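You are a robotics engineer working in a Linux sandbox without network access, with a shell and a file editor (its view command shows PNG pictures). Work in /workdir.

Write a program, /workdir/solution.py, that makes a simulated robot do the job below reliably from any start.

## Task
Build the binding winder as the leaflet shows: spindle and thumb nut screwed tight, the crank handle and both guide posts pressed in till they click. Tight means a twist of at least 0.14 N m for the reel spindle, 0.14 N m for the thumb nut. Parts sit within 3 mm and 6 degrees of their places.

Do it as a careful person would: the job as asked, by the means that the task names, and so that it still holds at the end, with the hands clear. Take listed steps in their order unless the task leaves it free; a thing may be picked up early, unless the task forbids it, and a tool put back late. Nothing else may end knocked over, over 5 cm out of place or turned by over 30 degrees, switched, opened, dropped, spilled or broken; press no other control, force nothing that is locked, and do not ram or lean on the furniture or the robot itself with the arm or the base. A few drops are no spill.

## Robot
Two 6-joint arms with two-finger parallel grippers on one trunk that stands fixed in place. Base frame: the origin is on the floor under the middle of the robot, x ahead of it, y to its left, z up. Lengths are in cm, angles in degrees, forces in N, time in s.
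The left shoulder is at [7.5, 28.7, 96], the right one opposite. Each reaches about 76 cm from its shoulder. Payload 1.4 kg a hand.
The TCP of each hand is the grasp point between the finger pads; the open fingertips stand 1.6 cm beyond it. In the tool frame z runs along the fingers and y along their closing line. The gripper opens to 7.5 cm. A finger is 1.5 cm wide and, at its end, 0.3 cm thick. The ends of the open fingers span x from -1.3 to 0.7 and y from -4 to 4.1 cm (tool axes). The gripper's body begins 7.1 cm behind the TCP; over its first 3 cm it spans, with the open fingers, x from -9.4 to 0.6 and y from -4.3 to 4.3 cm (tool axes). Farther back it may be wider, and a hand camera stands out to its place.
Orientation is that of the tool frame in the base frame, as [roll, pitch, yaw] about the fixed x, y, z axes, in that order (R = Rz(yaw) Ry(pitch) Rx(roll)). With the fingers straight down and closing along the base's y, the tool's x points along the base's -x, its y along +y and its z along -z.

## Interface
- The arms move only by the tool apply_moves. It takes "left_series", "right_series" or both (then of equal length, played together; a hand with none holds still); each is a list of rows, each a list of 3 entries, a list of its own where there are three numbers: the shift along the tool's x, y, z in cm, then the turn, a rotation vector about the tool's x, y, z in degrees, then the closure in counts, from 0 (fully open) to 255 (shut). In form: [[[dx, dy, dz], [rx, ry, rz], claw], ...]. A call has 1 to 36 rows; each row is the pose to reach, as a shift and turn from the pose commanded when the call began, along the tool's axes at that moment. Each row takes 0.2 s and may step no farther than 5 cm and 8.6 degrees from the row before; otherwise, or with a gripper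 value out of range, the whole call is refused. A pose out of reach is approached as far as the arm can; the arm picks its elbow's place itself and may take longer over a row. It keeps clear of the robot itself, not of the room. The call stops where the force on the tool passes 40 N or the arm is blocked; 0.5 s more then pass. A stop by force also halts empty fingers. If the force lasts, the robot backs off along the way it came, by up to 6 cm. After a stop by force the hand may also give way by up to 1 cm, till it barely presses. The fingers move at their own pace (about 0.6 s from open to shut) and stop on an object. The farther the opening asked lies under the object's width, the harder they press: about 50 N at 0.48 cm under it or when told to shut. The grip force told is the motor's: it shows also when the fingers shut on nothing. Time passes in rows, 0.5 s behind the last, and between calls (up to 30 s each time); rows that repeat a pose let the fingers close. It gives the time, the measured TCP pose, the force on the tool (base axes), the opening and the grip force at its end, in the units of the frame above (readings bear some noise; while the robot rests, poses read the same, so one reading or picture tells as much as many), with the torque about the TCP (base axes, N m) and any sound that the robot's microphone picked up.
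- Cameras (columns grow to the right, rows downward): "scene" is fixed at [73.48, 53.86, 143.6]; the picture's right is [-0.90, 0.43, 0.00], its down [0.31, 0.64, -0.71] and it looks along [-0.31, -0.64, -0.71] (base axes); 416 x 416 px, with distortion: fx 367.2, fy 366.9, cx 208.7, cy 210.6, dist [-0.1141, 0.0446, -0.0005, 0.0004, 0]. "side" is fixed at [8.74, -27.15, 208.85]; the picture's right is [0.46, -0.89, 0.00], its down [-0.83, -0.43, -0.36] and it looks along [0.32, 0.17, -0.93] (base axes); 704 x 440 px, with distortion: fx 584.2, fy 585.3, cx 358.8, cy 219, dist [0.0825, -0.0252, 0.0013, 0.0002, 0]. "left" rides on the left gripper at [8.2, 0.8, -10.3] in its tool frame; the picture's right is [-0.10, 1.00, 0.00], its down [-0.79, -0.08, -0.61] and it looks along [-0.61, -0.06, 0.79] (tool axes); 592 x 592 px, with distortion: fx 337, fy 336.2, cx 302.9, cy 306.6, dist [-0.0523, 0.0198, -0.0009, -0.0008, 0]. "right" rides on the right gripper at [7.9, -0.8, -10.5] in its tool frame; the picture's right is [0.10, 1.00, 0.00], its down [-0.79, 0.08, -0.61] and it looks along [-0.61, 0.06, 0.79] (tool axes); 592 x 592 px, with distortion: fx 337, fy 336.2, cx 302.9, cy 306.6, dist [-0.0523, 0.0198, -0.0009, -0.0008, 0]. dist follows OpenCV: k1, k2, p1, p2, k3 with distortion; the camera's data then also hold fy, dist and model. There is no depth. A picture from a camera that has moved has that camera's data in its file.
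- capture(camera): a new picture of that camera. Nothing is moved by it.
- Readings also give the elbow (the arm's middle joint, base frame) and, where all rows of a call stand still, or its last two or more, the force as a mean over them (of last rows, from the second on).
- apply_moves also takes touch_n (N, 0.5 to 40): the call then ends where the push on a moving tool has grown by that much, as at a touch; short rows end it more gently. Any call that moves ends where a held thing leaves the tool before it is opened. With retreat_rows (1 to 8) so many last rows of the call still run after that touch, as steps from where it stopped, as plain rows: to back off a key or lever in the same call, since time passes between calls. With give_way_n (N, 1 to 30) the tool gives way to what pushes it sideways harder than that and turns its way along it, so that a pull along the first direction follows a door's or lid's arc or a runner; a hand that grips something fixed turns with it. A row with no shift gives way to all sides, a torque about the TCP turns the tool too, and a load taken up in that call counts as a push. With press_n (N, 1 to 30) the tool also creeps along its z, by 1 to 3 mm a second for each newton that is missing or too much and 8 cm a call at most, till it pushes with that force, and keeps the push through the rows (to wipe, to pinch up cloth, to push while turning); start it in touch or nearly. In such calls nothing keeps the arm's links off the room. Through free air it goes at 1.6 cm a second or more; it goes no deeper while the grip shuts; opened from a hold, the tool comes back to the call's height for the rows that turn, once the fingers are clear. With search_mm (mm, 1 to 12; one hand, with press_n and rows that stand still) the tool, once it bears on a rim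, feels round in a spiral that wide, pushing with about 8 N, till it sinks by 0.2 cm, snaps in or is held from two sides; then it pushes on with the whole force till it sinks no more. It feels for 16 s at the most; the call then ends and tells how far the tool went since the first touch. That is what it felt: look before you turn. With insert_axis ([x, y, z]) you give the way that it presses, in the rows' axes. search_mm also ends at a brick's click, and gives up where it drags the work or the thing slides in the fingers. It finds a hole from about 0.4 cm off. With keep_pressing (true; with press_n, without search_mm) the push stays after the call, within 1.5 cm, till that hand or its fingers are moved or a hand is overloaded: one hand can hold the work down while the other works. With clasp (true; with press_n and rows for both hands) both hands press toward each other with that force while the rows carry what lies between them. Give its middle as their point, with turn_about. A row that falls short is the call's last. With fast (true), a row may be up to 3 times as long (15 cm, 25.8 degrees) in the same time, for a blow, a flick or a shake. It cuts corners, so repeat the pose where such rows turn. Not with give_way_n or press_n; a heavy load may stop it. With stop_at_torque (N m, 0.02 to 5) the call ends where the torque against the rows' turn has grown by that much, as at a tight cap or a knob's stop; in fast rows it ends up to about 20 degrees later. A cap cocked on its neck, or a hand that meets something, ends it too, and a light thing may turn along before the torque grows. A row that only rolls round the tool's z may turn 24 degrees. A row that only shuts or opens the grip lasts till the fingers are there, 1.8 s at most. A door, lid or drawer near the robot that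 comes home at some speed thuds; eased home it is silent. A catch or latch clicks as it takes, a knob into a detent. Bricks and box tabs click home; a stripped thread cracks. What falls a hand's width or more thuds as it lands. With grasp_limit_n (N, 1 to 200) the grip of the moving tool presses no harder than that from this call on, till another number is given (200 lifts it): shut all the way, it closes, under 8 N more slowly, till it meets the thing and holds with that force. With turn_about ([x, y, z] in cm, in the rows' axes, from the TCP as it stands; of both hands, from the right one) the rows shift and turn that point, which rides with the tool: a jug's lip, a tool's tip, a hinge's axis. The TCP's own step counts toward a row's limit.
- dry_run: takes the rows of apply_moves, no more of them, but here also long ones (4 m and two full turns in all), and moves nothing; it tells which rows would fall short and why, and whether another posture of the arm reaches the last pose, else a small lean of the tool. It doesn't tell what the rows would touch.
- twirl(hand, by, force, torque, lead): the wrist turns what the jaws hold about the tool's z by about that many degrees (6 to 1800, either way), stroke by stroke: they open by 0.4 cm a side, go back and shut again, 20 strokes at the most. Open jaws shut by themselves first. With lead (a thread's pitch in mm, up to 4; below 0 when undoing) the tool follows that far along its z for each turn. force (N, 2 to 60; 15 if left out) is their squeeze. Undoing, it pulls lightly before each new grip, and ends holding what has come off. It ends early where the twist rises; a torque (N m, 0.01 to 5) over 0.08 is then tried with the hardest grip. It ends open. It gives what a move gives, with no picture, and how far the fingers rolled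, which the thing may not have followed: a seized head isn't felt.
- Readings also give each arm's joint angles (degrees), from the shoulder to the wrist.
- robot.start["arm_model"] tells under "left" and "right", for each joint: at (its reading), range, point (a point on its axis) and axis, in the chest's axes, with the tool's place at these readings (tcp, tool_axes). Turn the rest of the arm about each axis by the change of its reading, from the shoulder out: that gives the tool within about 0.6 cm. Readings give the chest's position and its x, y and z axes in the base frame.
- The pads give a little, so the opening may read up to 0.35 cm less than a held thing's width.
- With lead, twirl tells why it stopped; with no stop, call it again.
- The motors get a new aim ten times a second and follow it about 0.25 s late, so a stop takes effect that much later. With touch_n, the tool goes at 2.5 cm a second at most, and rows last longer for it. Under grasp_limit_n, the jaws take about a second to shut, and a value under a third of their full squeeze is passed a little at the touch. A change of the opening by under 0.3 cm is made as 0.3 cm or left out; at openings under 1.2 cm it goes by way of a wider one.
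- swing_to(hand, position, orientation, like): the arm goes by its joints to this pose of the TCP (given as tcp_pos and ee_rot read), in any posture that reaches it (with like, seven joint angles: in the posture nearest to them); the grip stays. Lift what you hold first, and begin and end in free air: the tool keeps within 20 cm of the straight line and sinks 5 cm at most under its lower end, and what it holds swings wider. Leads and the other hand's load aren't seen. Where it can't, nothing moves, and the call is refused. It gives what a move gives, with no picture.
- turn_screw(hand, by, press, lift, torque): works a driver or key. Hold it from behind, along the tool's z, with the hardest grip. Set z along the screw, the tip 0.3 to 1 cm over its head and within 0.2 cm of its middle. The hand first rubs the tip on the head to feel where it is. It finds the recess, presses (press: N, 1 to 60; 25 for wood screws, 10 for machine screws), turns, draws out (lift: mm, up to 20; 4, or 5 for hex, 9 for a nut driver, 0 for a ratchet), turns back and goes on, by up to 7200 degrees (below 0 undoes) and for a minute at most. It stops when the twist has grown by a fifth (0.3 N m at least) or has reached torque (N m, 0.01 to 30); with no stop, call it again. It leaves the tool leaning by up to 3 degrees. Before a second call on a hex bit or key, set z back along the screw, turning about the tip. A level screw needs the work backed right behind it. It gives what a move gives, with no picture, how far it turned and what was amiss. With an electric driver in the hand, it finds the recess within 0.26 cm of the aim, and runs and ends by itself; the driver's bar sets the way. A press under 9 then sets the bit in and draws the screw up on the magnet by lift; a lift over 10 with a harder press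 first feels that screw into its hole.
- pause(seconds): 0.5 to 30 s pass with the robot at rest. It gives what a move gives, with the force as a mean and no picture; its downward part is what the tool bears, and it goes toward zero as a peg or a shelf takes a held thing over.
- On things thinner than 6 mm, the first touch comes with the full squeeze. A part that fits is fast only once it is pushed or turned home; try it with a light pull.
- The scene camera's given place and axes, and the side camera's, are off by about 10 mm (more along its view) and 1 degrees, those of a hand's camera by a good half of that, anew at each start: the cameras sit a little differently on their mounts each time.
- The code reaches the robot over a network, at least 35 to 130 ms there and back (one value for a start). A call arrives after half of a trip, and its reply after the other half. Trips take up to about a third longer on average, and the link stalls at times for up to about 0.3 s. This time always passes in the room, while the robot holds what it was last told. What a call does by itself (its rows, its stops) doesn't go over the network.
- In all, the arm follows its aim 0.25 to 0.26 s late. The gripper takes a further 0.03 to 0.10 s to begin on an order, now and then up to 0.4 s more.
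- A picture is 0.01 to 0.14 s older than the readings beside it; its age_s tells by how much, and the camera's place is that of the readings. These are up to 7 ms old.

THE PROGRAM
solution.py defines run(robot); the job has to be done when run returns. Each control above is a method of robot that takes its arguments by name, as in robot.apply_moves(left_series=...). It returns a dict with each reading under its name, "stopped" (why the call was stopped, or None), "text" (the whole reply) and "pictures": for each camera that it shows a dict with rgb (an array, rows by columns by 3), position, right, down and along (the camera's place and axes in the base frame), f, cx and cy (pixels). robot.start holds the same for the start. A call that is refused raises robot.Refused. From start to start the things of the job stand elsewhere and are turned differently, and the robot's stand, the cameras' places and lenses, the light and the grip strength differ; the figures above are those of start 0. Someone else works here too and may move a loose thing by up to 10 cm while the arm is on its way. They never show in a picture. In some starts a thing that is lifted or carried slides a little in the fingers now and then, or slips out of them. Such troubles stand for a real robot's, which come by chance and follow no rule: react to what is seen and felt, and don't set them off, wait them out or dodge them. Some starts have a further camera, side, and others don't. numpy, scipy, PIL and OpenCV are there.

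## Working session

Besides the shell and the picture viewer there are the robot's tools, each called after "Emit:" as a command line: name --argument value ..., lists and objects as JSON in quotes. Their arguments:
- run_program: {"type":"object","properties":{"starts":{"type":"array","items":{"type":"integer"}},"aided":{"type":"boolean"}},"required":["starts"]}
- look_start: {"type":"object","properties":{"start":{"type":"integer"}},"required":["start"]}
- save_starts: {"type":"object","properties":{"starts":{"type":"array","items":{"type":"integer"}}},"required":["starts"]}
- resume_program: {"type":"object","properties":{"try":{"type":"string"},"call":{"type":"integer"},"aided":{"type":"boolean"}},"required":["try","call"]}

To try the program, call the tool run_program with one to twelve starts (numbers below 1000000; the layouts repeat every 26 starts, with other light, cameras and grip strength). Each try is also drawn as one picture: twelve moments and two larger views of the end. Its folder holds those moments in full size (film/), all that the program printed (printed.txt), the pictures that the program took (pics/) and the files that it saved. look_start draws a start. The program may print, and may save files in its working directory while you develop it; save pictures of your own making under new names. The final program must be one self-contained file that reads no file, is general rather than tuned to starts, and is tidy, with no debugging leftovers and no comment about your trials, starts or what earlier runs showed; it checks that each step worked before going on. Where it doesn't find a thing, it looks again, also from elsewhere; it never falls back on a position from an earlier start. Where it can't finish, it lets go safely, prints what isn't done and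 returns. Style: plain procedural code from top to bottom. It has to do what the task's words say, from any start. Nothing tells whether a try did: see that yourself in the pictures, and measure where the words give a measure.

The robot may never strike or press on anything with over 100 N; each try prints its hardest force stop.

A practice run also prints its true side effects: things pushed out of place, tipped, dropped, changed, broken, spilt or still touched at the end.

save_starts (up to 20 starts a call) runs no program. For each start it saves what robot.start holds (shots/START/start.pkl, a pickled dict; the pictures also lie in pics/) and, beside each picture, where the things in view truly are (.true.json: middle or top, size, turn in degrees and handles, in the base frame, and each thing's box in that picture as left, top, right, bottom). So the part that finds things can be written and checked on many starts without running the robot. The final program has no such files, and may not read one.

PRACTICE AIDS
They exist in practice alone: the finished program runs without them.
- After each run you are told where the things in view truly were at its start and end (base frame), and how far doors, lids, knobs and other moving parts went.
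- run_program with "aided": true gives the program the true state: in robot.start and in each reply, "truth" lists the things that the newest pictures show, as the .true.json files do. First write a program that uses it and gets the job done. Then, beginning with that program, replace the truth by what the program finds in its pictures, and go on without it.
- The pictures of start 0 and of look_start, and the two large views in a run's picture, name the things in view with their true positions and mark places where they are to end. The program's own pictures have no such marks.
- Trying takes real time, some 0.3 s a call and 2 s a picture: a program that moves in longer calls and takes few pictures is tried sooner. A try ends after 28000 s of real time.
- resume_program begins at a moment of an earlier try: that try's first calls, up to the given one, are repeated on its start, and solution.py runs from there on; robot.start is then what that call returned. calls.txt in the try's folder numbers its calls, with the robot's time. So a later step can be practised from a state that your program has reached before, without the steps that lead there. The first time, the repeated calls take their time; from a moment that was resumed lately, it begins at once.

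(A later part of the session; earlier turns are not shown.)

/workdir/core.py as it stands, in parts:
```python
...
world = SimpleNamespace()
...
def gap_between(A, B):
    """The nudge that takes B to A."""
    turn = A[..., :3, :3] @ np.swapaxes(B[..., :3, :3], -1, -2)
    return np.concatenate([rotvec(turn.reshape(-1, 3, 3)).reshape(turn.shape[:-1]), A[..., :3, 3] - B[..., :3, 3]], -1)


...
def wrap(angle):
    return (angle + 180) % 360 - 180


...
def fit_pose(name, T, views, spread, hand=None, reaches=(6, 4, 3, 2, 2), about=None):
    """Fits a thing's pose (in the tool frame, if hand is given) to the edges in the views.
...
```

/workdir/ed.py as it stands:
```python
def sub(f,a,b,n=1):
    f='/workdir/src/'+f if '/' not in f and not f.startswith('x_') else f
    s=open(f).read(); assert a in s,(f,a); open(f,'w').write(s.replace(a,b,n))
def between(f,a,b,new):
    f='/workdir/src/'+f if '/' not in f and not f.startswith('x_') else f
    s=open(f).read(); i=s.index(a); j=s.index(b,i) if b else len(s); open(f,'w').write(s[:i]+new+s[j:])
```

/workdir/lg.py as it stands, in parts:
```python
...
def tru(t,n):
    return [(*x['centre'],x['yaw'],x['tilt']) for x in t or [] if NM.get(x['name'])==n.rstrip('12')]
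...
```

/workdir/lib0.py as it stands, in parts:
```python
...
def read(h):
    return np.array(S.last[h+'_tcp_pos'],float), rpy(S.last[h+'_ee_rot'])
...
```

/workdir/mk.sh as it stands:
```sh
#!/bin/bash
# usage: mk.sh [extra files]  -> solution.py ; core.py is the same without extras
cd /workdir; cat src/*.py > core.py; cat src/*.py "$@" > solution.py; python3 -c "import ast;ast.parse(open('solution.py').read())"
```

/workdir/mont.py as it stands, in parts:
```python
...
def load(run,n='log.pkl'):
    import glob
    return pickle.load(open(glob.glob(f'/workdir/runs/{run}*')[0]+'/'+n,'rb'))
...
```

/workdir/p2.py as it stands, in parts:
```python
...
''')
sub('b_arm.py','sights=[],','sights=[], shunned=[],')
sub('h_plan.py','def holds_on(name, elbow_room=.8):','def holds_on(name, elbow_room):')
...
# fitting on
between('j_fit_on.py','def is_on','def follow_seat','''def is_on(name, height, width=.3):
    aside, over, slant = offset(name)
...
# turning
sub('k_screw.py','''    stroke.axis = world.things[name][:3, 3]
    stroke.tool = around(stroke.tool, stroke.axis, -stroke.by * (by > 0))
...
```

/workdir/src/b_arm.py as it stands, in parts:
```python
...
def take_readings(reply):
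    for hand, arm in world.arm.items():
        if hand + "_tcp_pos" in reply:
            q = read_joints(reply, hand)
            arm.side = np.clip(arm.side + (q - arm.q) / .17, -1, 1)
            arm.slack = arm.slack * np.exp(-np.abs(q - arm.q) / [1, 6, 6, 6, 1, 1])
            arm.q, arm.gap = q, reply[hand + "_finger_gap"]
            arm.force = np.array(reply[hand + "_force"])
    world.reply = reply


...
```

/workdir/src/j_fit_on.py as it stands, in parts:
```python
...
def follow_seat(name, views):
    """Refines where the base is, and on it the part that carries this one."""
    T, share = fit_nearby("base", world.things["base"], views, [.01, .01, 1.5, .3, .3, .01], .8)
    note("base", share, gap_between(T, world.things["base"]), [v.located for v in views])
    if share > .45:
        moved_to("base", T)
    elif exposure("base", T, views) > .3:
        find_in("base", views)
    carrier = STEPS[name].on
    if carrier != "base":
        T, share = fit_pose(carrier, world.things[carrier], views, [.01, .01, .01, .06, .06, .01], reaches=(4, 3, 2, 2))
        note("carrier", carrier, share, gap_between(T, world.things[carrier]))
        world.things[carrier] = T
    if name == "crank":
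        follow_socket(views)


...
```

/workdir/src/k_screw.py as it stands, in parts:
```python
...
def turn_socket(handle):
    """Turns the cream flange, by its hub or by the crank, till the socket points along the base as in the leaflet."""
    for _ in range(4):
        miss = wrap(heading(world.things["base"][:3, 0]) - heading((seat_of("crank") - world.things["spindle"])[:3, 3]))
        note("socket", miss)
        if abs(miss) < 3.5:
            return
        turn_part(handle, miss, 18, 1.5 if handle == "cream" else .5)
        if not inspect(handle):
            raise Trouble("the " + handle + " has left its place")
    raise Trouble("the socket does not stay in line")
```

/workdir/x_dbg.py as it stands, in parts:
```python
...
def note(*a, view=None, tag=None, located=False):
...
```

```bash
cd /workdir; sed -i "s#^RESUME = .*#RESUME = None#" x_dbg.py; cat src/g_survey.py
```

```text
# ---------------------------------------------------------------- finding the things

def find_mat():
    """Finds the middle of the blue mat in new pictures of all the cameras."""
    x, y = np.meshgrid(np.arange(15, 100, .5), np.arange(-70, 70, .5), indexing="ij")
    votes = np.zeros(x.shape, np.float32)
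    for camera in world.robot.start["pictures"]:
        view = make_view(world.robot.capture(camera=camera)["pictures"][camera])
        pixels = project(view, np.stack([x, y, 0 * x + MAT_Z], -1))
        colours = pick_pixels(view.smooth, pixels)
        pale = (colours.min(-1) > .75 * colours.max(-1)) & (colours.min(-1) > 90)
        votes += in_picture(view, pixels) * (is_blue(colours) - .5 * pale - .05)
    score = cv2.boxFilter(votes, -1, tuple(int(n) for n in 4 * MAT_HALF[::-1] + 1), normalize=False, borderType=cv2.BORDER_CONSTANT)
    if score.max() < 800:
        raise Trouble("the mat is not in view")
    best = np.unravel_index(score.argmax(), score.shape)
    world.mat = np.array([x[best], y[best]])


def survey(hand):
    """Looks over this hand's side of the mat from many postures."""
    views = []
    for ahead, aside, turn, pitch, distance in ((-9, 27, -25, 5, 30), (7, 29, 25, 25, 30), (9, 14, -35, 30, 28), (-11, 12, 40, -10, 27),
                                                (-2, 22, 0, 45, 34), (10, 2, 30, 35, 30), (-10, -2, -40, 10, 27), (3, -8, 0, 25, 32),
                                                (-13, 20, -70, 15, 27), (0, 8, 65, 15, 27)):
        point = np.array([world.mat[0] + ahead, world.mat[1] + SIDE[hand] * aside, MAT_Z])
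        found = viewpoints(hand, point, distance, heading(point - shoulder(hand)) + SIDE[hand] * turn, pitch)
        if found:
            travel(hand, found[0][1], 7.5)
            views.append(look(hand))
    return views


# For each thing: its colour, and which of its bodies have it.
LOOKS = {"base": ("wood", slice(2, 3)), "block": ("wood", slice(1)), "teal": ("teal", slice(2)), "cream": ("cream", slice(3)),
         "roll": ("pink", slice(1)), "spacer": ("red", slice(1)), "nut": ("brass", slice(2)), "spindle": ("black", slice(2)),
         "crank": ("black", slice(2, 4)), "post": ("steel", slice(3))}


def enough(name):
    """The share of its outline that must be found. Bare steel and black on black give few edges."""
    return {"spindle": .36, "crank": .55}.get(name, .5)


def core_of(name):
    """The vertices of the coloured part of a thing, and their middle."""
    points = np.unique(np.vstack([body.points for body in form_of(name).bodies[LOOKS[name.rstrip("12")][1]]]), axis=0)
    return points, (points.min(0) + points.max(0)) / 2


def colour_of(view, kind):
    """Where the picture shows that colour, once the mat has been given its usual blue."""
    sample = view.smooth[::4, ::4].reshape(-1, 3)
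    blue = is_blue(sample)
    r, g, b = np.moveaxis(view.smooth * ([60, 85, 130] / np.median(sample[blue], axis=0) if blue.sum() > 50 else 1) + 1, -1, 0)
    green, blue = g / r, b / r
    pixels = np.moveaxis(np.indices(r.shape)[::-1, ::8, ::8], 0, -1)
    on_mat = (np.abs(drop(view.T, rays(view, pixels)) - world.mat) < MAT_HALF - .5).all(1)
    on_mat = cv2.resize(on_mat.reshape(pixels.shape[:2]).astype(np.float32), r.shape[::-1])
    grey = (np.abs(green - 1.06) < .15) & (np.abs(blue - 1.15) < .3)
    return {"wood": (green > .7) & (green < .93) & (blue > .5) & (blue < green - .08), "teal": (green > 1.5) & (b < 1.25 * g),
            "cream": grey & (r > 175 - 65 * on_mat), "pink": (green > .42) & (green < .88) & (blue > green - .02), "red": (green < .48) & (blue < .55),
            "brass": (green > .62) & (green < 1.2) & (blue < np.where(r > 200, .66, .58) * green), "black": (blue < 1.55) & (blue > .75) & (green > .85) & (g < 72),
            "steel": grey & (r > 55) & (r < 140)}[kind]


def screen(view, name):
    """For each pixel: up to what height other things may hide this one there. It is huge on the hands and on things of like colour."""
    fronts = [(999, T, body) for hand, (S, gap) in view.hands.items() for T, body in hand_bodies(S, gap, hand != view.hand)]
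    for other in set(world.things) - {name}:
        T, alike = place_of(other), LOOKS[other.rstrip("12")][0] == LOOKS[name.rstrip("12")][0]
        fronts += [(999 if alike else carry(T, body.points)[:, 2].max(), T, body) for body in form_of(other).bodies]
    heights = np.zeros(view.rgb.shape[:2], np.float32)
    for height, T, body in sorted(fronts, key=lambda front: front[0]):
        points = carry(T, body.points)
        pixels = project(view, points[(points - view.T[:3, 3]) @ view.T[:3, 2] > 1])
        if len(pixels) > 2:
            cv2.fillConvexPoly(heights, cv2.convexHull(np.rint(pixels).astype(np.int32)), float(height))
    return cv2.dilate(heights, np.ones((5, 5), np.uint8))


def colour_masks(name, views):
    return [(view, np.dstack([colour_of(view, LOOKS[name.rstrip("12")][0]).astype(np.float32), screen(view, name)])) for view in views]


def votes_for(points, masks):
    """The share of the views in which each point shows the thing's colour, of those in which it would."""
    hits, seen = 0, .4
    for view, mask in masks:
        pixels = project(view, points)
        colour, hidden = np.moveaxis(pick_pixels(mask, pixels), -1, 0)
        weight = in_picture(view, pixels) * (hidden < 150) / (1 + (norm(points - view.T[:3, 3]) / 45) ** 4)
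        hits, seen = hits + weight * colour, seen + weight * np.where(hidden < points[..., 2], 1, np.maximum(colour, .15))
    return hits / seen


def best_patches(name, masks, ground):
    """Where on the table a patch of the thing's colour and size stands out best; for a box, also how it is turned."""
    box, size = form_of(name).box, np.ptp(core_of(name)[0], axis=0)
    grid = np.stack(np.meshgrid(np.arange(-19.8, 23, .33), np.arange(-47, 47, .33), indexing="ij"), -1) + world.mat
    reach = int(1.5 * size[0]) + 8
    cells = np.moveaxis(np.indices((2 * reach + 1,) * 2) - reach, 0, -1) * .33
    scores, yaws = [], []
    for lift in [box[2] - .2] if box else np.arange(.5, size.max() / 2 + 1.5, .8)[:5]:
        votes = votes_for(np.dstack([grid, ground[map_cells(grid)] + lift]), masks).astype(np.float32)
        for yaw in np.arange(-90, 90, 5.0) if box else [0]:
            outside = (np.abs(cells @ spin(2, yaw)[:2, :2]) - size[:2] / 2).max(-1) if box else norm(cells) - .4 * size[0]
            inner, rim = outside < 0, (outside > (.3 if box else .8)) & (outside < 2)
            scores.append(cv2.filter2D(votes, -1, (inner / inner.sum() - .8 * rim / rim.sum()).astype(np.float32)))
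            yaws.append(yaw)
    score, patches = np.max(scores, axis=0) * np.where((np.abs(grid - world.mat) > MAT_HALF).any(-1), .6, 1), []
    while len(patches) < 4 and score.max() > .12:
        k = np.unravel_index(score.argmax(), score.shape)
        patches.append(pose([*grid[k], MAT_Z], spin(2, yaws[np.argmax([s[k] for s in scores])])))
        score[norm(grid - grid[k]) < max(2.5, size.max() / 2)] = 0
    return patches


def border_distances(mask):
    """For each pixel of a colour mask: how far the border of its patches is, holes aside."""
    patches = binary_fill_holes(cv2.morphologyEx(mask[..., 0].astype(np.uint8), cv2.MORPH_OPEN, np.ones((3, 3), np.uint8))).astype(np.uint8)
    return np.dstack([sum(cv2.distanceTransform(side, cv2.DIST_L2, 3) for side in (patches, 1 - patches)), mask[..., 1]])


def silhouette_scores(points, borders, slack):
    """For sets of vertices: how near their outermost ones lie to the border of the colour (0 to 1)."""
    ways, score = circle(1, 0, count=14)[:, :2], 0
    for view, border in borders:
        pixels = project(view, points)
        tips = np.take_along_axis(pixels, (pixels @ ways.T).argmax(1)[..., None], 1)
        distance, hidden = np.moveaxis(pick_pixels(border, tips), -1, 0)
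        miss = distance * norm(points.mean((0, 1)) - view.T[:3, 3]) / view.K[0, 0] / slack
        score = score + np.where(in_picture(view, tips) & (hidden < points[..., 2].mean(1, keepdims=True) + 3), 1 / (1 + miss ** 2), .4).mean(1)
    return score / len(borders)


def shaft_scores(poses, borders):
    """How clearly a bar shows along the spindle's shaft at each of these poses (0 to 1)."""
    points, score = carry(poses, np.outer(np.arange(2.5, 10.6, .8), UP)), 0
    for view, border in borders:
        side = unit(np.cross(poses[:, None, :3, 2], points - view.T[:3, 3]))
        pixels = project(view, points + np.array([-1, -.3, .3, 1])[:, None, None, None] * side)
        a, b, c, d = pick_pixels(view.smooth, pixels)
        bar = np.minimum(norm(a - b), norm(d - c)) / (norm(a + d) / 2 + 60) * ~(is_blue(b) & is_blue(c))
        score = score + (bar.clip(0, .25) * 4 * in_picture(view, pixels).all(0) * (pick_pixels(border, pixels[1])[..., 1] < points[..., 2])).mean(1)
    return score / len(borders)


def resting_poses(name, spot, borders, ground, slants):
    """Poses near a spot in which the thing rests on something and fits the patches of its colour, the best first.

    Each slant is improved on its own; after every round the worse half drops out."""
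    (core, middle), random = core_of(name), np.random.default_rng(0)
    poses, size = pose(spot, slants), norm(core - middle).max()
    for spread in (1, 1, .7, .5, .35, .25, .15):
        steps = random.normal(0, [9, 9, 9, size / 4, size / 4, 0], (max(12, 600 // len(poses)), 6)) * spread
        steps[0], steps[:, :3] = 0, steps[:, :3] * (len(slants) > 2)
        trials = nudged(poses[:, None].repeat(len(steps), 1).reshape(-1, 4, 4), np.tile(steps, (len(poses), 1)))
        trials[:, 2, 3] += lifts(name, trials @ pose(-middle), ground)
        score = silhouette_scores(carry(trials, core - middle), borders, spread * (.3 + size / 8))
        score -= .08 * carry(trials, [form_of(name).weight - middle])[:, 0, 2]
        if name == "spindle":
            score += .6 * shaft_scores(trials @ pose(-middle), borders)
        score = score.reshape(len(poses), -1)
        order = np.argsort(-score.max(1))[:max(16, len(poses) // 2)]
        poses = trials.reshape(*score.shape, 4, 4)[order, score.argmax(1)[order]]
    distinct = [T for k, T in enumerate(poses) if not k or (poses[:k, :3, 2] @ T[:3, 2]).max() < .98]
    return [T @ pose(-middle) for T in distinct[:3]]


def flipped(name, T):
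    middle = core_of(name)[1]
    return T @ pose(middle, spin(0, 180)) @ pose(-middle)


def guesses(name, patch, masks, ground, upright):
    """Rough poses of a thing whose colour shows at a patch on the table: upright ones, or those at any slant."""
    if form_of(name).box:
        poses = [patch, patch @ pose(R=spin(2, 180))][:2 * upright]
        return sorted(poses, key=lambda T: -T[:3, 0] @ world.things[name][:3, 0])[:1] if name in world.things else poses
    near = nearest_views([view for view, _ in masks], patch[:3, 3], 6)
    borders = [(view, border_distances(mask)) for view, mask in masks if any(view is v for v in near)]
    slants = [spin(2, yaw) @ spin(1, slope) for slope in np.arange(14, 180, 14)
              for yaw in np.arange(0, 360, 14 / np.sin(np.radians(slope)))]
    if not borders:
        return []
    if upright:
        return resting_poses(name, patch[:3, 3], borders, ground, np.eye(3)[None])
    poses = resting_poses(name, patch[:3, 3], borders, ground, np.array(slants))
    poses = [sorted([T, flipped(name, T)], key=tilt) if name != "spindle" else [T] for T in poses]
    return [T for both in poses for T in both[:1 if name in ("spacer", "roll") else 2]]


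def nearest_views(views, point, count):
    shown = [v for v in views if in_picture(v, project(v, point), 15) and not blocked(point[None], v.T[:3, 3], hand_bodies(*v.hands[v.hand], False), .3)[0]]
    return sorted(shown, key=lambda v: norm(v.T[:3, 3] - point))[:count]


def middle_of(name, T):
    return carry(T, form_of(name).top / 2 * UP)


def resting_ground(name):
    return cv2.erode(table_heights(name), np.ones((3, 3), np.uint8))


def lifts(name, poses, ground):
    """By how much a thing at these poses must rise or sink to touch the ground."""
    points = carry(poses, form_of(name).rough)
    return (ground[map_cells(points)] - points[..., 2]).max(-1)


def at_rest(name, T):
    """The pose near T in which a thing's weight lies lowest, over the same spot."""
    middle, ground = carry(T, form_of(name).weight), resting_ground(name)
    for step in (3, .6):
        turns = step * (np.indices((15, 15, 1)).reshape(3, -1).T - [7, 7, 0])
        poses = pose(middle, rot(turns)) @ pose(-middle) @ T
        rise = lifts(name, poses, ground)
        T = poses[np.argmin(rise + .002 * norm(turns))]
    return shifted(T, lifts(name, T, ground) * UP)


def settle_fit(name, T, views, loose=1.0):
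    """Fits a thing that rests somewhere near T. Returns its pose and the share of its outline that was found."""
    views, about = nearest_views(views, middle_of(name, T), 8), core_of(name)[1][2]
    spread = np.array([.1, .1, 4 * loose, loose / 2, loose / 2, .03])
    if tilt(T) < 1:
        T, share = fit_nearby(name, T, views, spread, .72 * (name in world.things and form_of(name).box is not None))
    else:
        free, free_share = fit_pose(name, T, views, [12, 12, 12, .5, .5, .2 if len(views) > 1 else .08], about=about)
        for _ in range(2):
            T = at_rest(name, T)
            T, share = fit_pose(name, T, views, spread if tilt(T) < 1 else [1, 1, 12, .5, .5, .06], about=about)
        if free_share - .12 > share:
            T, share = free, free_share - .12
    if name == "cream":
        turns = T @ pose(R=spin(2, np.arange(0, 360, 1.5)))
        T, share = fit_pose(name, turns[np.argmax(socket_scores(turns, views))], views, spread, reaches=(3, 2, 2))
    return T, share


def socket_scores(turns, views):
    """How well the edges of the cream flange's socket show at each of these poses."""
    score = np.zeros(len(turns))
    rims = [(circle(r, z, *SOCKET[:2], 24), r) for r, z, _, _ in SHAPES["socket"].rims]
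    local = np.vstack([ring for ring, _ in rims])
    ways = np.vstack([np.cross(UP, ring - SOCKET) / r for ring, r in rims])
    for view in views:
        pixels = project(view, carry(turns, local))
        normals = unit(project(view, carry(turns, local + .05 * ways)) - pixels)[..., ::-1] * [1, -1]
        shown = in_picture(view, pixels) & (pick_pixels(screen(view, "cream"), pixels) < turns[0, 2, 3] + 1.5)
        sharp = np.minimum(contrast(view, pixels, normals), .12)
        score += (shown * (sharp - sharp[shown].mean())).sum(1) / norm(view.T[:3, 3] - turns[0, :3, 3]) if shown.any() else 0
    return score


def search(name, views):
    """The pose at which the views show a thing best, and its share; no pose if they don't show it."""
    if name.startswith("post") and "block" in world.things:
        taken = [world.things[other][:3, 3] for other in ("post1", "post2") if other != name and other in world.things]
        starts = [T for T in world.things["block"] @ pose(BLOCK_SEATS) if all(norm(T[:3, 3] - p) > 1 for p in taken)]
        T, share = max((settle_fit(name, T, views, .2) for T in starts), key=lambda fit: fit[1])
        if share > .5:
            return T, share
    best, most = None, enough(name) - .05
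    masks, ground = colour_masks(name, views), resting_ground(name)
    for patch in best_patches(name, masks, ground):
        for upright in (True, False):
            for T in guesses(name, patch, masks, ground, upright) if most < .72 else ():
                T, share = settle_fit(name, T, views)
                share *= min(1, exposure(name, T, nearest_views(views, middle_of(name, T), 4)) / .7)
                if name == "spindle":
                    share *= min(1, .4 + votes_for(carry(T, circle(1.2, .9)), masks).mean())
                note("guess", name, T[:3, 3], tilt(T), share)
                if share > most:
                    best, most = T, share + .02
        if most > max(enough(name) + .1, .52):
            break
    note("find_in", name, most - .02, view=views)
    return best, most - .02


def find_in(name, views):
    """Finds a thing in the views. Tells whether it did."""
    T = search(name, views)[0]
    if T is not None:
        moved_to(name, T)
    return T is not None


def look_all_over():
    views = []
    for hand in HANDS:
        if world.arm[hand].held is None:
            views += survey(hand)
            park(hand)
    return views


def free_hands(point):
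    """The empty hands, the one nearer to the point first."""
    return sorted((hand for hand in HANDS if world.arm[hand].held is None), key=lambda hand: norm(shoulder(hand) - point))


def look_closely(name):
    """A near view of a thing; two from different sides if it does not stand upright."""
    T = world.things[name]
    points = carry(T, np.outer([.1, .5, .9], form_of(name).top * UP))
    for hand in free_hands(points[1]):
        views = []
        for turn in (0,) if tilt(T) < 1 else (-35, 35):
            views += look_at(hand, points, [name], heading(points[1] - shoulder(hand)) + turn, 15, 26 if name == "base" else 19)
        if views:
            return views
    return []


def look_around(point):
    views = []
    for hand in free_hands(point):
        for turn in (-35, 35):
            views += look_at(hand, [*point[:2], MAT_Z + 1], [], heading(point - shoulder(hand)) + turn, 10, 30)
        park(hand)
    return views


def refind(name, views):
    """Finds a thing anew in near views of the place where it was. Returns how far from there it is, and its share."""
    T = world.things[name]
    starts = [T, flipped(name, T)] if name == "crank" and tilt(T) > 30 else [T]
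    found, share = max((settle_fit(name, start, views) for start in starts), key=lambda fit: fit[1])
    note("confirm", name, share, gap_between(found, T), view=views)
    if share < .62:
        other, other_share = search(name, views)
        if other is not None and other_share > share + .02:
            found, share = other, other_share
    if share > enough(name) - .05:
        moved_to(name, found)
    return norm(middle_of(name, found) - middle_of(name, T)), share


def find(name):
    """Makes sure where a thing is. If it isn't where it was, the search goes round that place and then all over the mat."""
    misses = 0
    for _ in range(7):
        views = look_closely(name) if name in world.things else []
        moved, share = refind(name, views) if views else (0, 0)
        if moved < 3 and share > enough(name) - .05 * (misses > 0):
            return
        if moved < 3 or share < enough(name) - .05:
            misses += 1
            if misses > 3:
                break
            world.unseen = 6
            views += look_around(world.things[name][:3, 3]) if misses == 1 and name in world.things else look_all_over()
            world.unseen = 0
            find_in(name, views)
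    raise Trouble("the " + name + " is not to be found")
```

```bash
cd /workdir; cat src/d_grid.py
```

```text
# ---------------------------------------------------------------- cameras and the mat's grid

def make_view(picture):
    U, _, V = np.linalg.svd(np.column_stack([picture["right"], picture["down"], picture["along"]]))
    K = np.array([[picture["f"], 0, picture["cx"]], [0, picture.get("fy", picture["f"]), picture["cy"]], [0, 0, 1.0]])
    return SimpleNamespace(T=pose(picture["position"], U @ V), K=K, dist=np.array(picture.get("dist", np.zeros(5)), float),
                           rgb=picture["rgb"], smooth=cv2.GaussianBlur(picture["rgb"].astype(np.float32), (0, 0), 1.0))


def project(view, points, T=None):
    """Pixels of world points; what lies behind or far beside the camera lands outside the picture."""
    T = view.T if T is None else T
    c = (np.asarray(points, float) - T[:3, 3]) @ T[:3, :3]
    x, y = c[..., 0] / np.maximum(c[..., 2], 1e-3), c[..., 1] / np.maximum(c[..., 2], 1e-3)
    k1, k2, p1, p2, k3 = view.dist
    r2 = np.minimum(x * x + y * y, 2.2)
    g = 1 + r2 * (k1 + r2 * (k2 + r2 * k3))
    bent = np.stack([x * g + 2 * p1 * x * y + p2 * (r2 + 2 * x * x), y * g + p1 * (r2 + 2 * y * y) + 2 * p2 * x * y], -1)
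    return np.where(c[..., 2:] > 1, np.clip(bent, -5, 5), -5) * view.K[[0, 1], [0, 1]] + view.K[:2, 2]


def rays(view, pixels):
    flat = cv2.undistortPointsIter(np.asarray(pixels, float).reshape(-1, 1, 2), view.K, view.dist, None, None, (3, 20, 1e-9))
    return np.column_stack([flat.reshape(-1, 2), np.ones(len(flat))])


def drop(T, directions, z=MAT_Z):
    """Where camera rays meet a level plane."""
    d = directions @ T[:3, :3].T
    return T[:2, 3] + d[:, :2] * ((z - T[2, 3]) / np.minimum(d[:, 2], -.02))[:, None]


def in_picture(view, pixels, margin=3):
    return ((pixels > margin) & (pixels < np.array(view.rgb.shape[1::-1]) - 1 - margin)).all(-1)


def pick_pixels(image, pixels):
    flat = np.asarray(pixels, np.float32).reshape(-1, 2)
    padded = np.resize(flat, (len(flat) // 1024 + 1, 1024, 2))
    values = cv2.remap(image, padded, None, cv2.INTER_LINEAR, borderMode=cv2.BORDER_REPLICATE)
    return values.reshape((-1,) + image.shape[2:])[:len(flat)].reshape(pixels.shape[:-1] + image.shape[2:])


def is_blue(colours):
    r, g, b = np.moveaxis(colours, -1, 0)
    return (b > 1.28 * r + 3) & (b > 1.13 * g) & (g > 1.08 * r)


def grid_points(view):
    """Points on the mat's light lines, and the lines' directions there."""
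    blue = cv2.morphologyEx(is_blue(view.smooth).astype(np.uint8), cv2.MORPH_CLOSE, np.ones((3, 3), np.uint8))
    inside = cv2.erode(blue, np.ones((7, 7), np.uint8), borderValue=0) > 0
    if inside.sum() < 500:
        return np.zeros((0, 2)), np.zeros((0, 2))
    light = np.log(view.rgb.astype(np.float32).sum(2) + 30)
    gx, gy, xx, xy, yy = (gaussian_filter(light, 1.4, order=o) for o in ((0, 1), (1, 0), (0, 2), (1, 1), (2, 0)))
    angle = .5 * np.arctan2(-2 * gaussian_filter(xy * inside, 2.5), -gaussian_filter((xx - yy) * inside, 2.5))
    nx, ny = np.cos(angle), np.sin(angle)
    ridge = -(xx * nx * nx + 2 * xy * nx * ny + yy * ny * ny)
    offset = (gx * nx + gy * ny) / np.maximum(ridge, 1e-9)
    y, x = np.nonzero(inside & (np.abs(offset) < .55) & (ridge > max(.004, 2.5 * np.median(np.abs(ridge[inside])))))
    if len(x) < 50:
        return np.zeros((0, 2)), np.zeros((0, 2))
    points = np.column_stack([x + (nx * offset)[y, x], y + (ny * offset)[y, x]])
    some = points[::1 + len(points) // 3000]
    reach, near = cKDTree(points).query(some, 9)
    centred = points[near] - points[near].mean(1, keepdims=True)
    spread, way = np.linalg.eigh(np.einsum("nki,nkj->nij", centred, centred) / 9)
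    straight = (spread[:, 0] < .12) & (reach[:, -1] < 9)
    return some[straight], way[straight, :, 1]


def whole_cells(view, T):
    """By how many cells the camera must shift for the mat's border to fit, and how clear that is."""
    shift, clear = np.zeros(2), np.zeros(2)
    cells = np.array([0, -1, 1, -2, 2])
    for a in (0, 1):
        along = np.arange(-MAT_HALF[1 - a], MAT_HALF[1 - a], .25)
        X = np.zeros((5, 2, 2, len(along), 3)) + [*world.mat, MAT_Z]
        X[..., 1 - a] += along
        X[..., a] += (np.outer([-1, 1], MAT_HALF[a] + np.array([-.45, .45])) - CELL * cells[:, None, None])[..., None]
        pixels = project(view, X, T)
        blue, seen = is_blue(pick_pixels(view.smooth, pixels)), in_picture(view, pixels).all(2)
        score = (seen * (1 * (blue[:, :, 0] & ~blue[:, :, 1]) - blue[:, :, 1])).sum((1, 2)) - 3 * np.abs(cells)
        shift[a], clear[a] = CELL * cells[np.argmax(score)], np.diff(np.sort(score))[-1]
    return shift, clear


def locate_on_grid(view, rough):
    """The camera's pose and its covariance from the grid alone, or None. A rough start is first searched around."""
    pixels, way = grid_points(view)
    if len(pixels) < 40:
        return None
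    at, along, across = rays(view, pixels), rays(view, pixels + way), rays(view, pixels + way[:, ::-1] * [1, -1])
    spot = drop(view.T, at)
    keep = (norm(drop(view.T, across) - spot) < CELL / 7) & (np.abs(spot - world.mat) < MAT_HALF + (9 if rough else -1.5)).all(1)
    at, along, across = at[keep], along[keep], across[keep]
    if len(at) < (300 if rough else 40):
        return None
    n, origin, d = np.arange(len(at)), world.mat + [CELL / 2, 0], np.zeros(6)

    def slants(turn):
        T = nudged(view.T, np.r_[turn, 0, 0, 0])
        a, b = drop(T, along) - drop(T, at), drop(T, across) - drop(T, at)
        axis = (np.abs(a[:, 1]) < np.abs(a[:, 0])).astype(int)
        return np.degrees(np.arctan(a[n, axis] / (b[n, axis] + 1e-12))), axis

    if rough:
        d[:3] = least_squares(lambda turn: np.r_[slants(turn)[0], turn] / 3, d[:3], loss="cauchy").x
    slant, axis = slants(d[:3])
    good = np.abs(slant) < 8
    if good.sum() < 30:
        return None
    if rough:
        spot = drop(nudged(view.T, d), at)
        weight = good / (1 + (norm(spot - np.median(spot[good], axis=0)) / 8) ** 2)
        lifts = np.arange(-2.5, 2.51, .1)
        waves = weight * np.exp(2j * np.pi / CELL * np.outer(1 + lifts / (view.T[2, 3] - MAT_Z), (spot - view.T[:2, 3])[n, axis]))
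        waves = np.column_stack([waves[:, axis == a].sum(1) for a in (0, 1)])
        best = np.argmax(np.abs(waves).sum(1))
        d[3:5] = (origin - view.T[:2, 3] - np.angle(waves[best]) * CELL / 2 / np.pi + CELL / 2) % CELL - CELL / 2
        d[5] = lifts[best]

    def misses(d):
        T = nudged(view.T, d)
        spot = drop(T, at)
        off = ((spot - origin)[n, axis] + CELL / 2) % CELL - CELL / 2
        return (off / np.maximum(np.abs((drop(T, across) - spot)[n, axis]), 1e-3))[good]

    loose = np.array([3, 3, 3, 1.5, 1.5, 1.5]) * (1 if rough else .3)
    for scale in (3, 1.5, .6):
        fit = least_squares(lambda d: np.r_[misses(d) / scale, d / loose], d, loss="cauchy", max_nfev=15)
        d = fit.x
    if np.mean(np.abs(misses(d)) < 1) < .75:
        return None
    clear = np.full(2, np.inf)
    if rough:
        shift, clear = whole_cells(view, nudged(view.T, d))
        d[3:5] += shift
    lines = fit.jac[:-6]
    return nudged(view.T, d), np.linalg.inv(lines.T @ lines / 8 + np.diag(1 / (3 * loose) ** 2)), clear


def camera_model(hand, q, side, x):
    return true_tool(hand, q, side, x) @ camera_mount(hand, x)


def camera_slopes(hand, q, side):
    """The modelled camera poses, and how they move with each error parameter."""
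    x = world.arm[hand].error
    T = camera_model(hand, q, side, x)
    slopes = [gap_between(camera_model(hand, q, side, x + e * 1e-4), T) / 1e-4 for e in np.eye(len(x))]
    return T, np.stack(slopes, -1)


def joint_scatter(slopes):
    """The covariance of the camera's pose that no calibration removes."""
    J = slopes[..., :6] * JOINT_NOISE
    return J @ np.swapaxes(J, -1, -2) + np.diag([.02] * 3 + [.012] * 3) ** 2


def calibrate(hand):
    """Fits the arm's error model to all the pictures located so far."""
    arm = world.arm[hand]
    q, side, T, cov = (np.array(column) for column in zip(*arm.sights))
    for _ in range(3 if len(q) < 12 else 1):
        model, slopes = camera_slopes(hand, q, side)
        white = np.linalg.inv(np.linalg.cholesky(cov + joint_scatter(slopes)))
        miss, A = (white @ gap_between(T, model)[..., None])[..., 0], white @ slopes
        step = np.zeros(30)
        weight = np.ones(len(q))
        for _ in range(4):
            normal = np.einsum("n,nki,nkj->ij", weight, A, A) + np.diag(ERROR_SPREAD ** -2)
            step = np.linalg.solve(normal, np.einsum("n,nki,nk->i", weight, A, miss) + (ERROR_MEAN - arm.error) / ERROR_SPREAD ** 2)
            weight = 1 / (1 + ((miss - A @ step) ** 2).sum(1) / 25)
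        arm.error, arm.spread = arm.error + step, np.linalg.inv(normal)


def glance(hand):
    """Takes a hand picture, placed by the joint readings alone."""
    view = make_view(world.robot.capture(camera=hand)["pictures"][hand])
    note(tag=view)
    view.hand, view.T = hand, tool(hand) @ camera_mount(hand, world.arm[hand].error)
    view.hands = {h: (tool(h), world.arm[h].gap) for h in HANDS}
    return view


def look(hand):
    """Takes a hand picture and locates it, which refines the arm's calibration."""
    arm, view = world.arm[hand], glance(hand)
    model, slopes = camera_slopes(hand, arm.q, arm.side)
    doubt = slopes @ arm.spread @ slopes.T
    rough = np.sqrt(np.diag(doubt))[:3].max() > .25
    view.T = model
    found = locate_on_grid(view, rough) or (None if rough else locate_on_grid(view, True))
    if found:
        T, cov, clear = found
        sure = np.sqrt(np.diag(doubt))[3:5] < .45
        T[:2, 3] -= sure * CELL * np.round((T[:2, 3] - model[:2, 3]) / CELL)
        found = (sure | (clear > 12)).all()
    note(tag=view, located=bool(found))
    if found:
        if np.sqrt(np.diag(cov))[:3].max() < .3:
            arm.sights.append((arm.q, arm.side, T, cov))
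            calibrate(hand)
            model, slopes = camera_slopes(hand, arm.q, arm.side)
        prior = 2 * joint_scatter(slopes) + slopes @ arm.spread @ slopes.T
        pull = np.linalg.solve(prior + cov, gap_between(T, model))
        view.T = nudged(model, prior @ pull)
        arm.slack = 2 * JOINT_NOISE ** 2 * (slopes[:, :6].T @ pull)
    else:
        view.T = tool(hand) @ camera_mount(hand, arm.error)
    view.hands[hand] = view.T @ inv(camera_mount(hand, arm.error)), arm.gap
    return view
```

```bash
cd /workdir; python3 - <<'EOF'
from ed import *
sub('j_fit_on.py','''        T, share = fit_pose(carrier, world.things[carrier], views, [.01, .01, .01, .06, .06, .01], reaches=(4, 3, 2, 2))
        note("carrier", carrier, share, gap_between(T, world.things[carrier]))
        world.things[carrier] = T
''','''        world.things[carrier] = fit_pose(carrier, world.things[carrier], views, [.01, .01, .01, .06, .06, .01], reaches=(4, 3, 2, 2))[0]
''')
EOF
cat > mkfinal.py <<'EOF'
import ast,glob,re,builtins,sys
text=''.join(open(f).read() for f in sorted(glob.glob('/workdir/src/*.py')))
text=''.join(l for l in text.splitlines(True) if not re.match(r'\s+(note|checkpoint)\(',l))
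tree=ast.parse(text)
top=set()
for n in tree.body:
    if isinstance(n,(ast.FunctionDef,ast.ClassDef)): top.add(n.name)
    elif isinstance(n,(ast.Import,ast.ImportFrom)): top|={a.asname or a.name for a in n.names}
    elif isinstance(n,ast.Assign): top|={x.id for t in n.targets for x in ast.walk(t) if isinstance(x,ast.Name) and isinstance(x.ctx,ast.Store)}
loads={x.id for x in ast.walk(tree) if isinstance(x,ast.Name) and isinstance(x.ctx,ast.Load)}
print('unused top',top-loads-{'run'})
for f in tree.body:
    if isinstance(f,ast.FunctionDef):
        st={x.id for x in ast.walk(f) if isinstance(x,ast.Name) and isinstance(x.ctx,ast.Store)}|{a.arg for a in ast.walk(f) if isinstance(a,ast.arg)}|{g.name for g in ast.walk(f) if isinstance(g,(ast.FunctionDef,ast.ExceptHandler)) and g is not f and g.name}
        ld={x.id for x in ast.walk(f) if isinstance(x,ast.Name) and isinstance(x.ctx,ast.Load)}
        if st-ld-{'_'}: print(f.name,'unused',st-ld-{'_'})
        if ld-st-top-set(dir(builtins)): print(f.name,'UNDEFINED',ld-st-top-set(dir(builtins)))
at_st={x.attr for x in ast.walk(tree) if isinstance(x,ast.Attribute) and isinstance(x.ctx,ast.Store)}|{k.arg for x in ast.walk(tree) if isinstance(x,ast.Call) and getattr(x.func,'id','')=='SimpleNamespace' for k in x.keywords if k.arg}
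at_ld={x.attr for x in ast.walk(tree) if isinstance(x,ast.Attribute) and isinstance(x.ctx,ast.Load)}
print('attrs never read',at_st-at_ld)
print([w for w in ('open(','pickle','truth','note(','checkpoint','traceback','debug','time.') if w in text], len(text.splitlines()), max(map(len,text.splitlines())))
open('/workdir/final.py','w').write(text)
EOF
python3 mkfinal.py; grep -n "#" final.py | cut -c1-170
```

```text
unused top set()
check_grips unused {'hand'}
attrs never read set()
[] 2256 164
32:# ---------------------------------------------------------------- poses
113:# ---------------------------------------------------------------- the arms
115:# The error model of an arm: joint offsets, sag per N m, play, shoulder mount, camera mount.
425:# ---------------------------------------------------------------- shapes
490:# One finger, with its pad at y = 0, and the rest of the hand; all in the tool frame.
560:# ---------------------------------------------------------------- cameras and the mat's grid
774:# ---------------------------------------------------------------- fitting shapes to pictures
906:# ---------------------------------------------------------------- free space and ways through it
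1092:# ---------------------------------------------------------------- finding the things
1125:# For each thing: its colour, and which of its bodies have it.
1450:# ---------------------------------------------------------------- places and holds
1452:# The leaflet's steps. For each part: what it goes on and where it sits on that; then, as heights over that seat,
1453:# where it first meets what it goes on, the rims that it has to pass, and where it comes to rest under its own weight.
1467:# Where a part may be gripped: its width there, the height on its axis, and what speaks against it.
1468:# For flat parts, the height is that of the face which the fingertips must stay above.
1472:# For things that can lie: the slope of the axis from upright, and the place on it that stays at a known height.
1670:# ---------------------------------------------------------------- picking and putting down
1848:# ---------------------------------------------------------------- fitting a part onto its place
2000:# ---------------------------------------------------------------- turning and screwing
2102:# ---------------------------------------------------------------- the job
```

```bash
cd /workdir; python3 - <<'EOF'
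from ed import *
sub('b_arm.py','''    for hand, arm in world.arm.items():
        if arm.held and arm.gap''','''    for arm in world.arm.values():
        if arm.held and arm.gap''')
EOF
./mk.sh x_dbg.py; cat > t46.py <<'EOF'
from lg import *
for d in sorted(glob.glob('runs/03[157]_*')):
    L=pickle.load(open(d+'/log.pkl','rb')); out=[]
    def last(n,k):
        return [np.array(t[0]) for cl in L['calls'][:k] for t in [tru(cl['reply'].get('truth'),n)] if t][-1]
    for e in L['log']:
        w=e['text'].split()
        if w[0]=='socket': out.append('%.1f(%d)'%(float(w[1]),c.wrap(last('base',e['call'])[3]-last('cream',e['call'])[3])))
        if w[0]=='DONE' and w[1] in('cream','post2'): out.append('|')
    print(d[5:],*out)
EOF
python3 t46.py
```

```text
031_start26 -30.1(-30) 1.5(1) | 5.0(5) -0.3(0) | -0.2(0)
031_start27 49.7(50) 0.6(1) | 0.5(1) | -0.7(1)
031_start28 10.7(11) 1.3(0) | 1.2(2) | 1.1(2)
031_start30 61.1(60) -1.6(-2) | 2.3(2) | 2.1(2)
031_start32 140.1(140) -0.2(0) | 1.9(3) | 2.2(3)
031_start33 0.7(0) | 0.5(0) | 0.8(-1)
031_start34 139.9(140) -0.5(0) | 13.0(13) 1.5(1) | 1.1(1)
031_start35 59.1(60) 0.6(1) | 0.2(1) | 0.3(1)
031_start36 -20.6(-19) 2.2(2) | 7.2(9) -0.1(1) | 0.3(1)
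031_start37 -29.8(-31) 0.7(-1) | 5.9(5) -0.4(0) | -0.3(0)
031_start38 -10.0(-9) -0.7(0) | -1.2(0) | -0.9(0)
031_start39 -114.9(-115) 1.9(0) | 2.2(1) | 1.4(1)
035_start40 -98.7(-100) 0.3(-1) | 5.0(5) -0.2(0) | -0.3(0)
035_start41 -93.0(-93) 3.2(3) | 7.3(8) 0.9(2) | 2.4(2)
035_start42 139.3(140) 2.3(3) | 9.4(10) -0.8(0) | -1.0(0)
035_start44 -90.0(-91) 0.1(-1) | 0.7(2) | 0.9(2)
035_start45 -110.3(-110) -1.1(-1) | 4.5(5) -2.1(1) | -1.8(1)
035_start46 30.8(30) 0.5(0) | 6.4(6) -0.2(0) | 0.0(0)
035_start47 -120.6(-121) 1.1(1) | -0.0(1) | -0.5(1)
035_start48 -19.0(-20) 0.0(-1) | -1.6(0) | -1.6(0)
035_start49 -19.8(-20) 0.9(0) | 1.3(2) | 2.3(2)
035_start50 -9.1(-9) -0.1(0) |
035_start51 49.6(50) 1.5(0) | 10.1(10) -0.8(0) | -0.2(0)
035_start55 -42.3(-44) -0.2(-1) | 4.7(4) 1.3(0) | 1.6(0)
037_start102 -28.3(-29) 6.5(6) -5.2(-4) -2.6(-2) | 2.4(4) | 2.4(4)
037_start52 -29.6(-30) 0.2(0) | 0.3(0) | -1.1(0)
037_start53 80.6(80) -1.1(-1) | -1.4(0) | -1.5(0)
037_start54 0.4(1) | 1.7(3) | 1.4(3)
037_start56 59.3(60) 0.1(1) | 2.8(4) | 2.9(4)
037_start57 69.9(70) -0.5(1) | 4.4(6) -0.1(1) | 0.6(1)
037_start58 140.7(140) 6.2(7) 2.5(2) | 1.3(3) | 0.8(3)
037_start59 -9.9(-10) 0.8(0) | 5.6(5) -0.1(0) | -0.1(0)
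037_start60 139.8(140) 5.4(6) -0.8(0) | -0.4(1) | -0.5(1)
037_start61 52.7(52) -0.0(0) | 2.9(5) | 3.2(5)
037_start62 -20.7(-20) 1.4(1) | 6.6(7) -0.1(1) | -0.5(1)
037_start76 -18.8(-19) -1.6(-2) |
```

```bash
cd /workdir; python3 - <<'EOF'
from ed import *
sub('k_screw.py','''    for _ in range(4):
        miss = wrap(''','''    for tolerance in (2.4, 2.4, 3, 3.5, 4):
        miss = wrap(''')
sub('k_screw.py','if abs(miss) < 3.5:','if abs(miss) < tolerance:')
EOF
./mk.sh x_dbg.py; python3 mkfinal.py; cp -r src old/src_v7
```

```text
unused top set()
attrs never read set()
[] 2256 164
```

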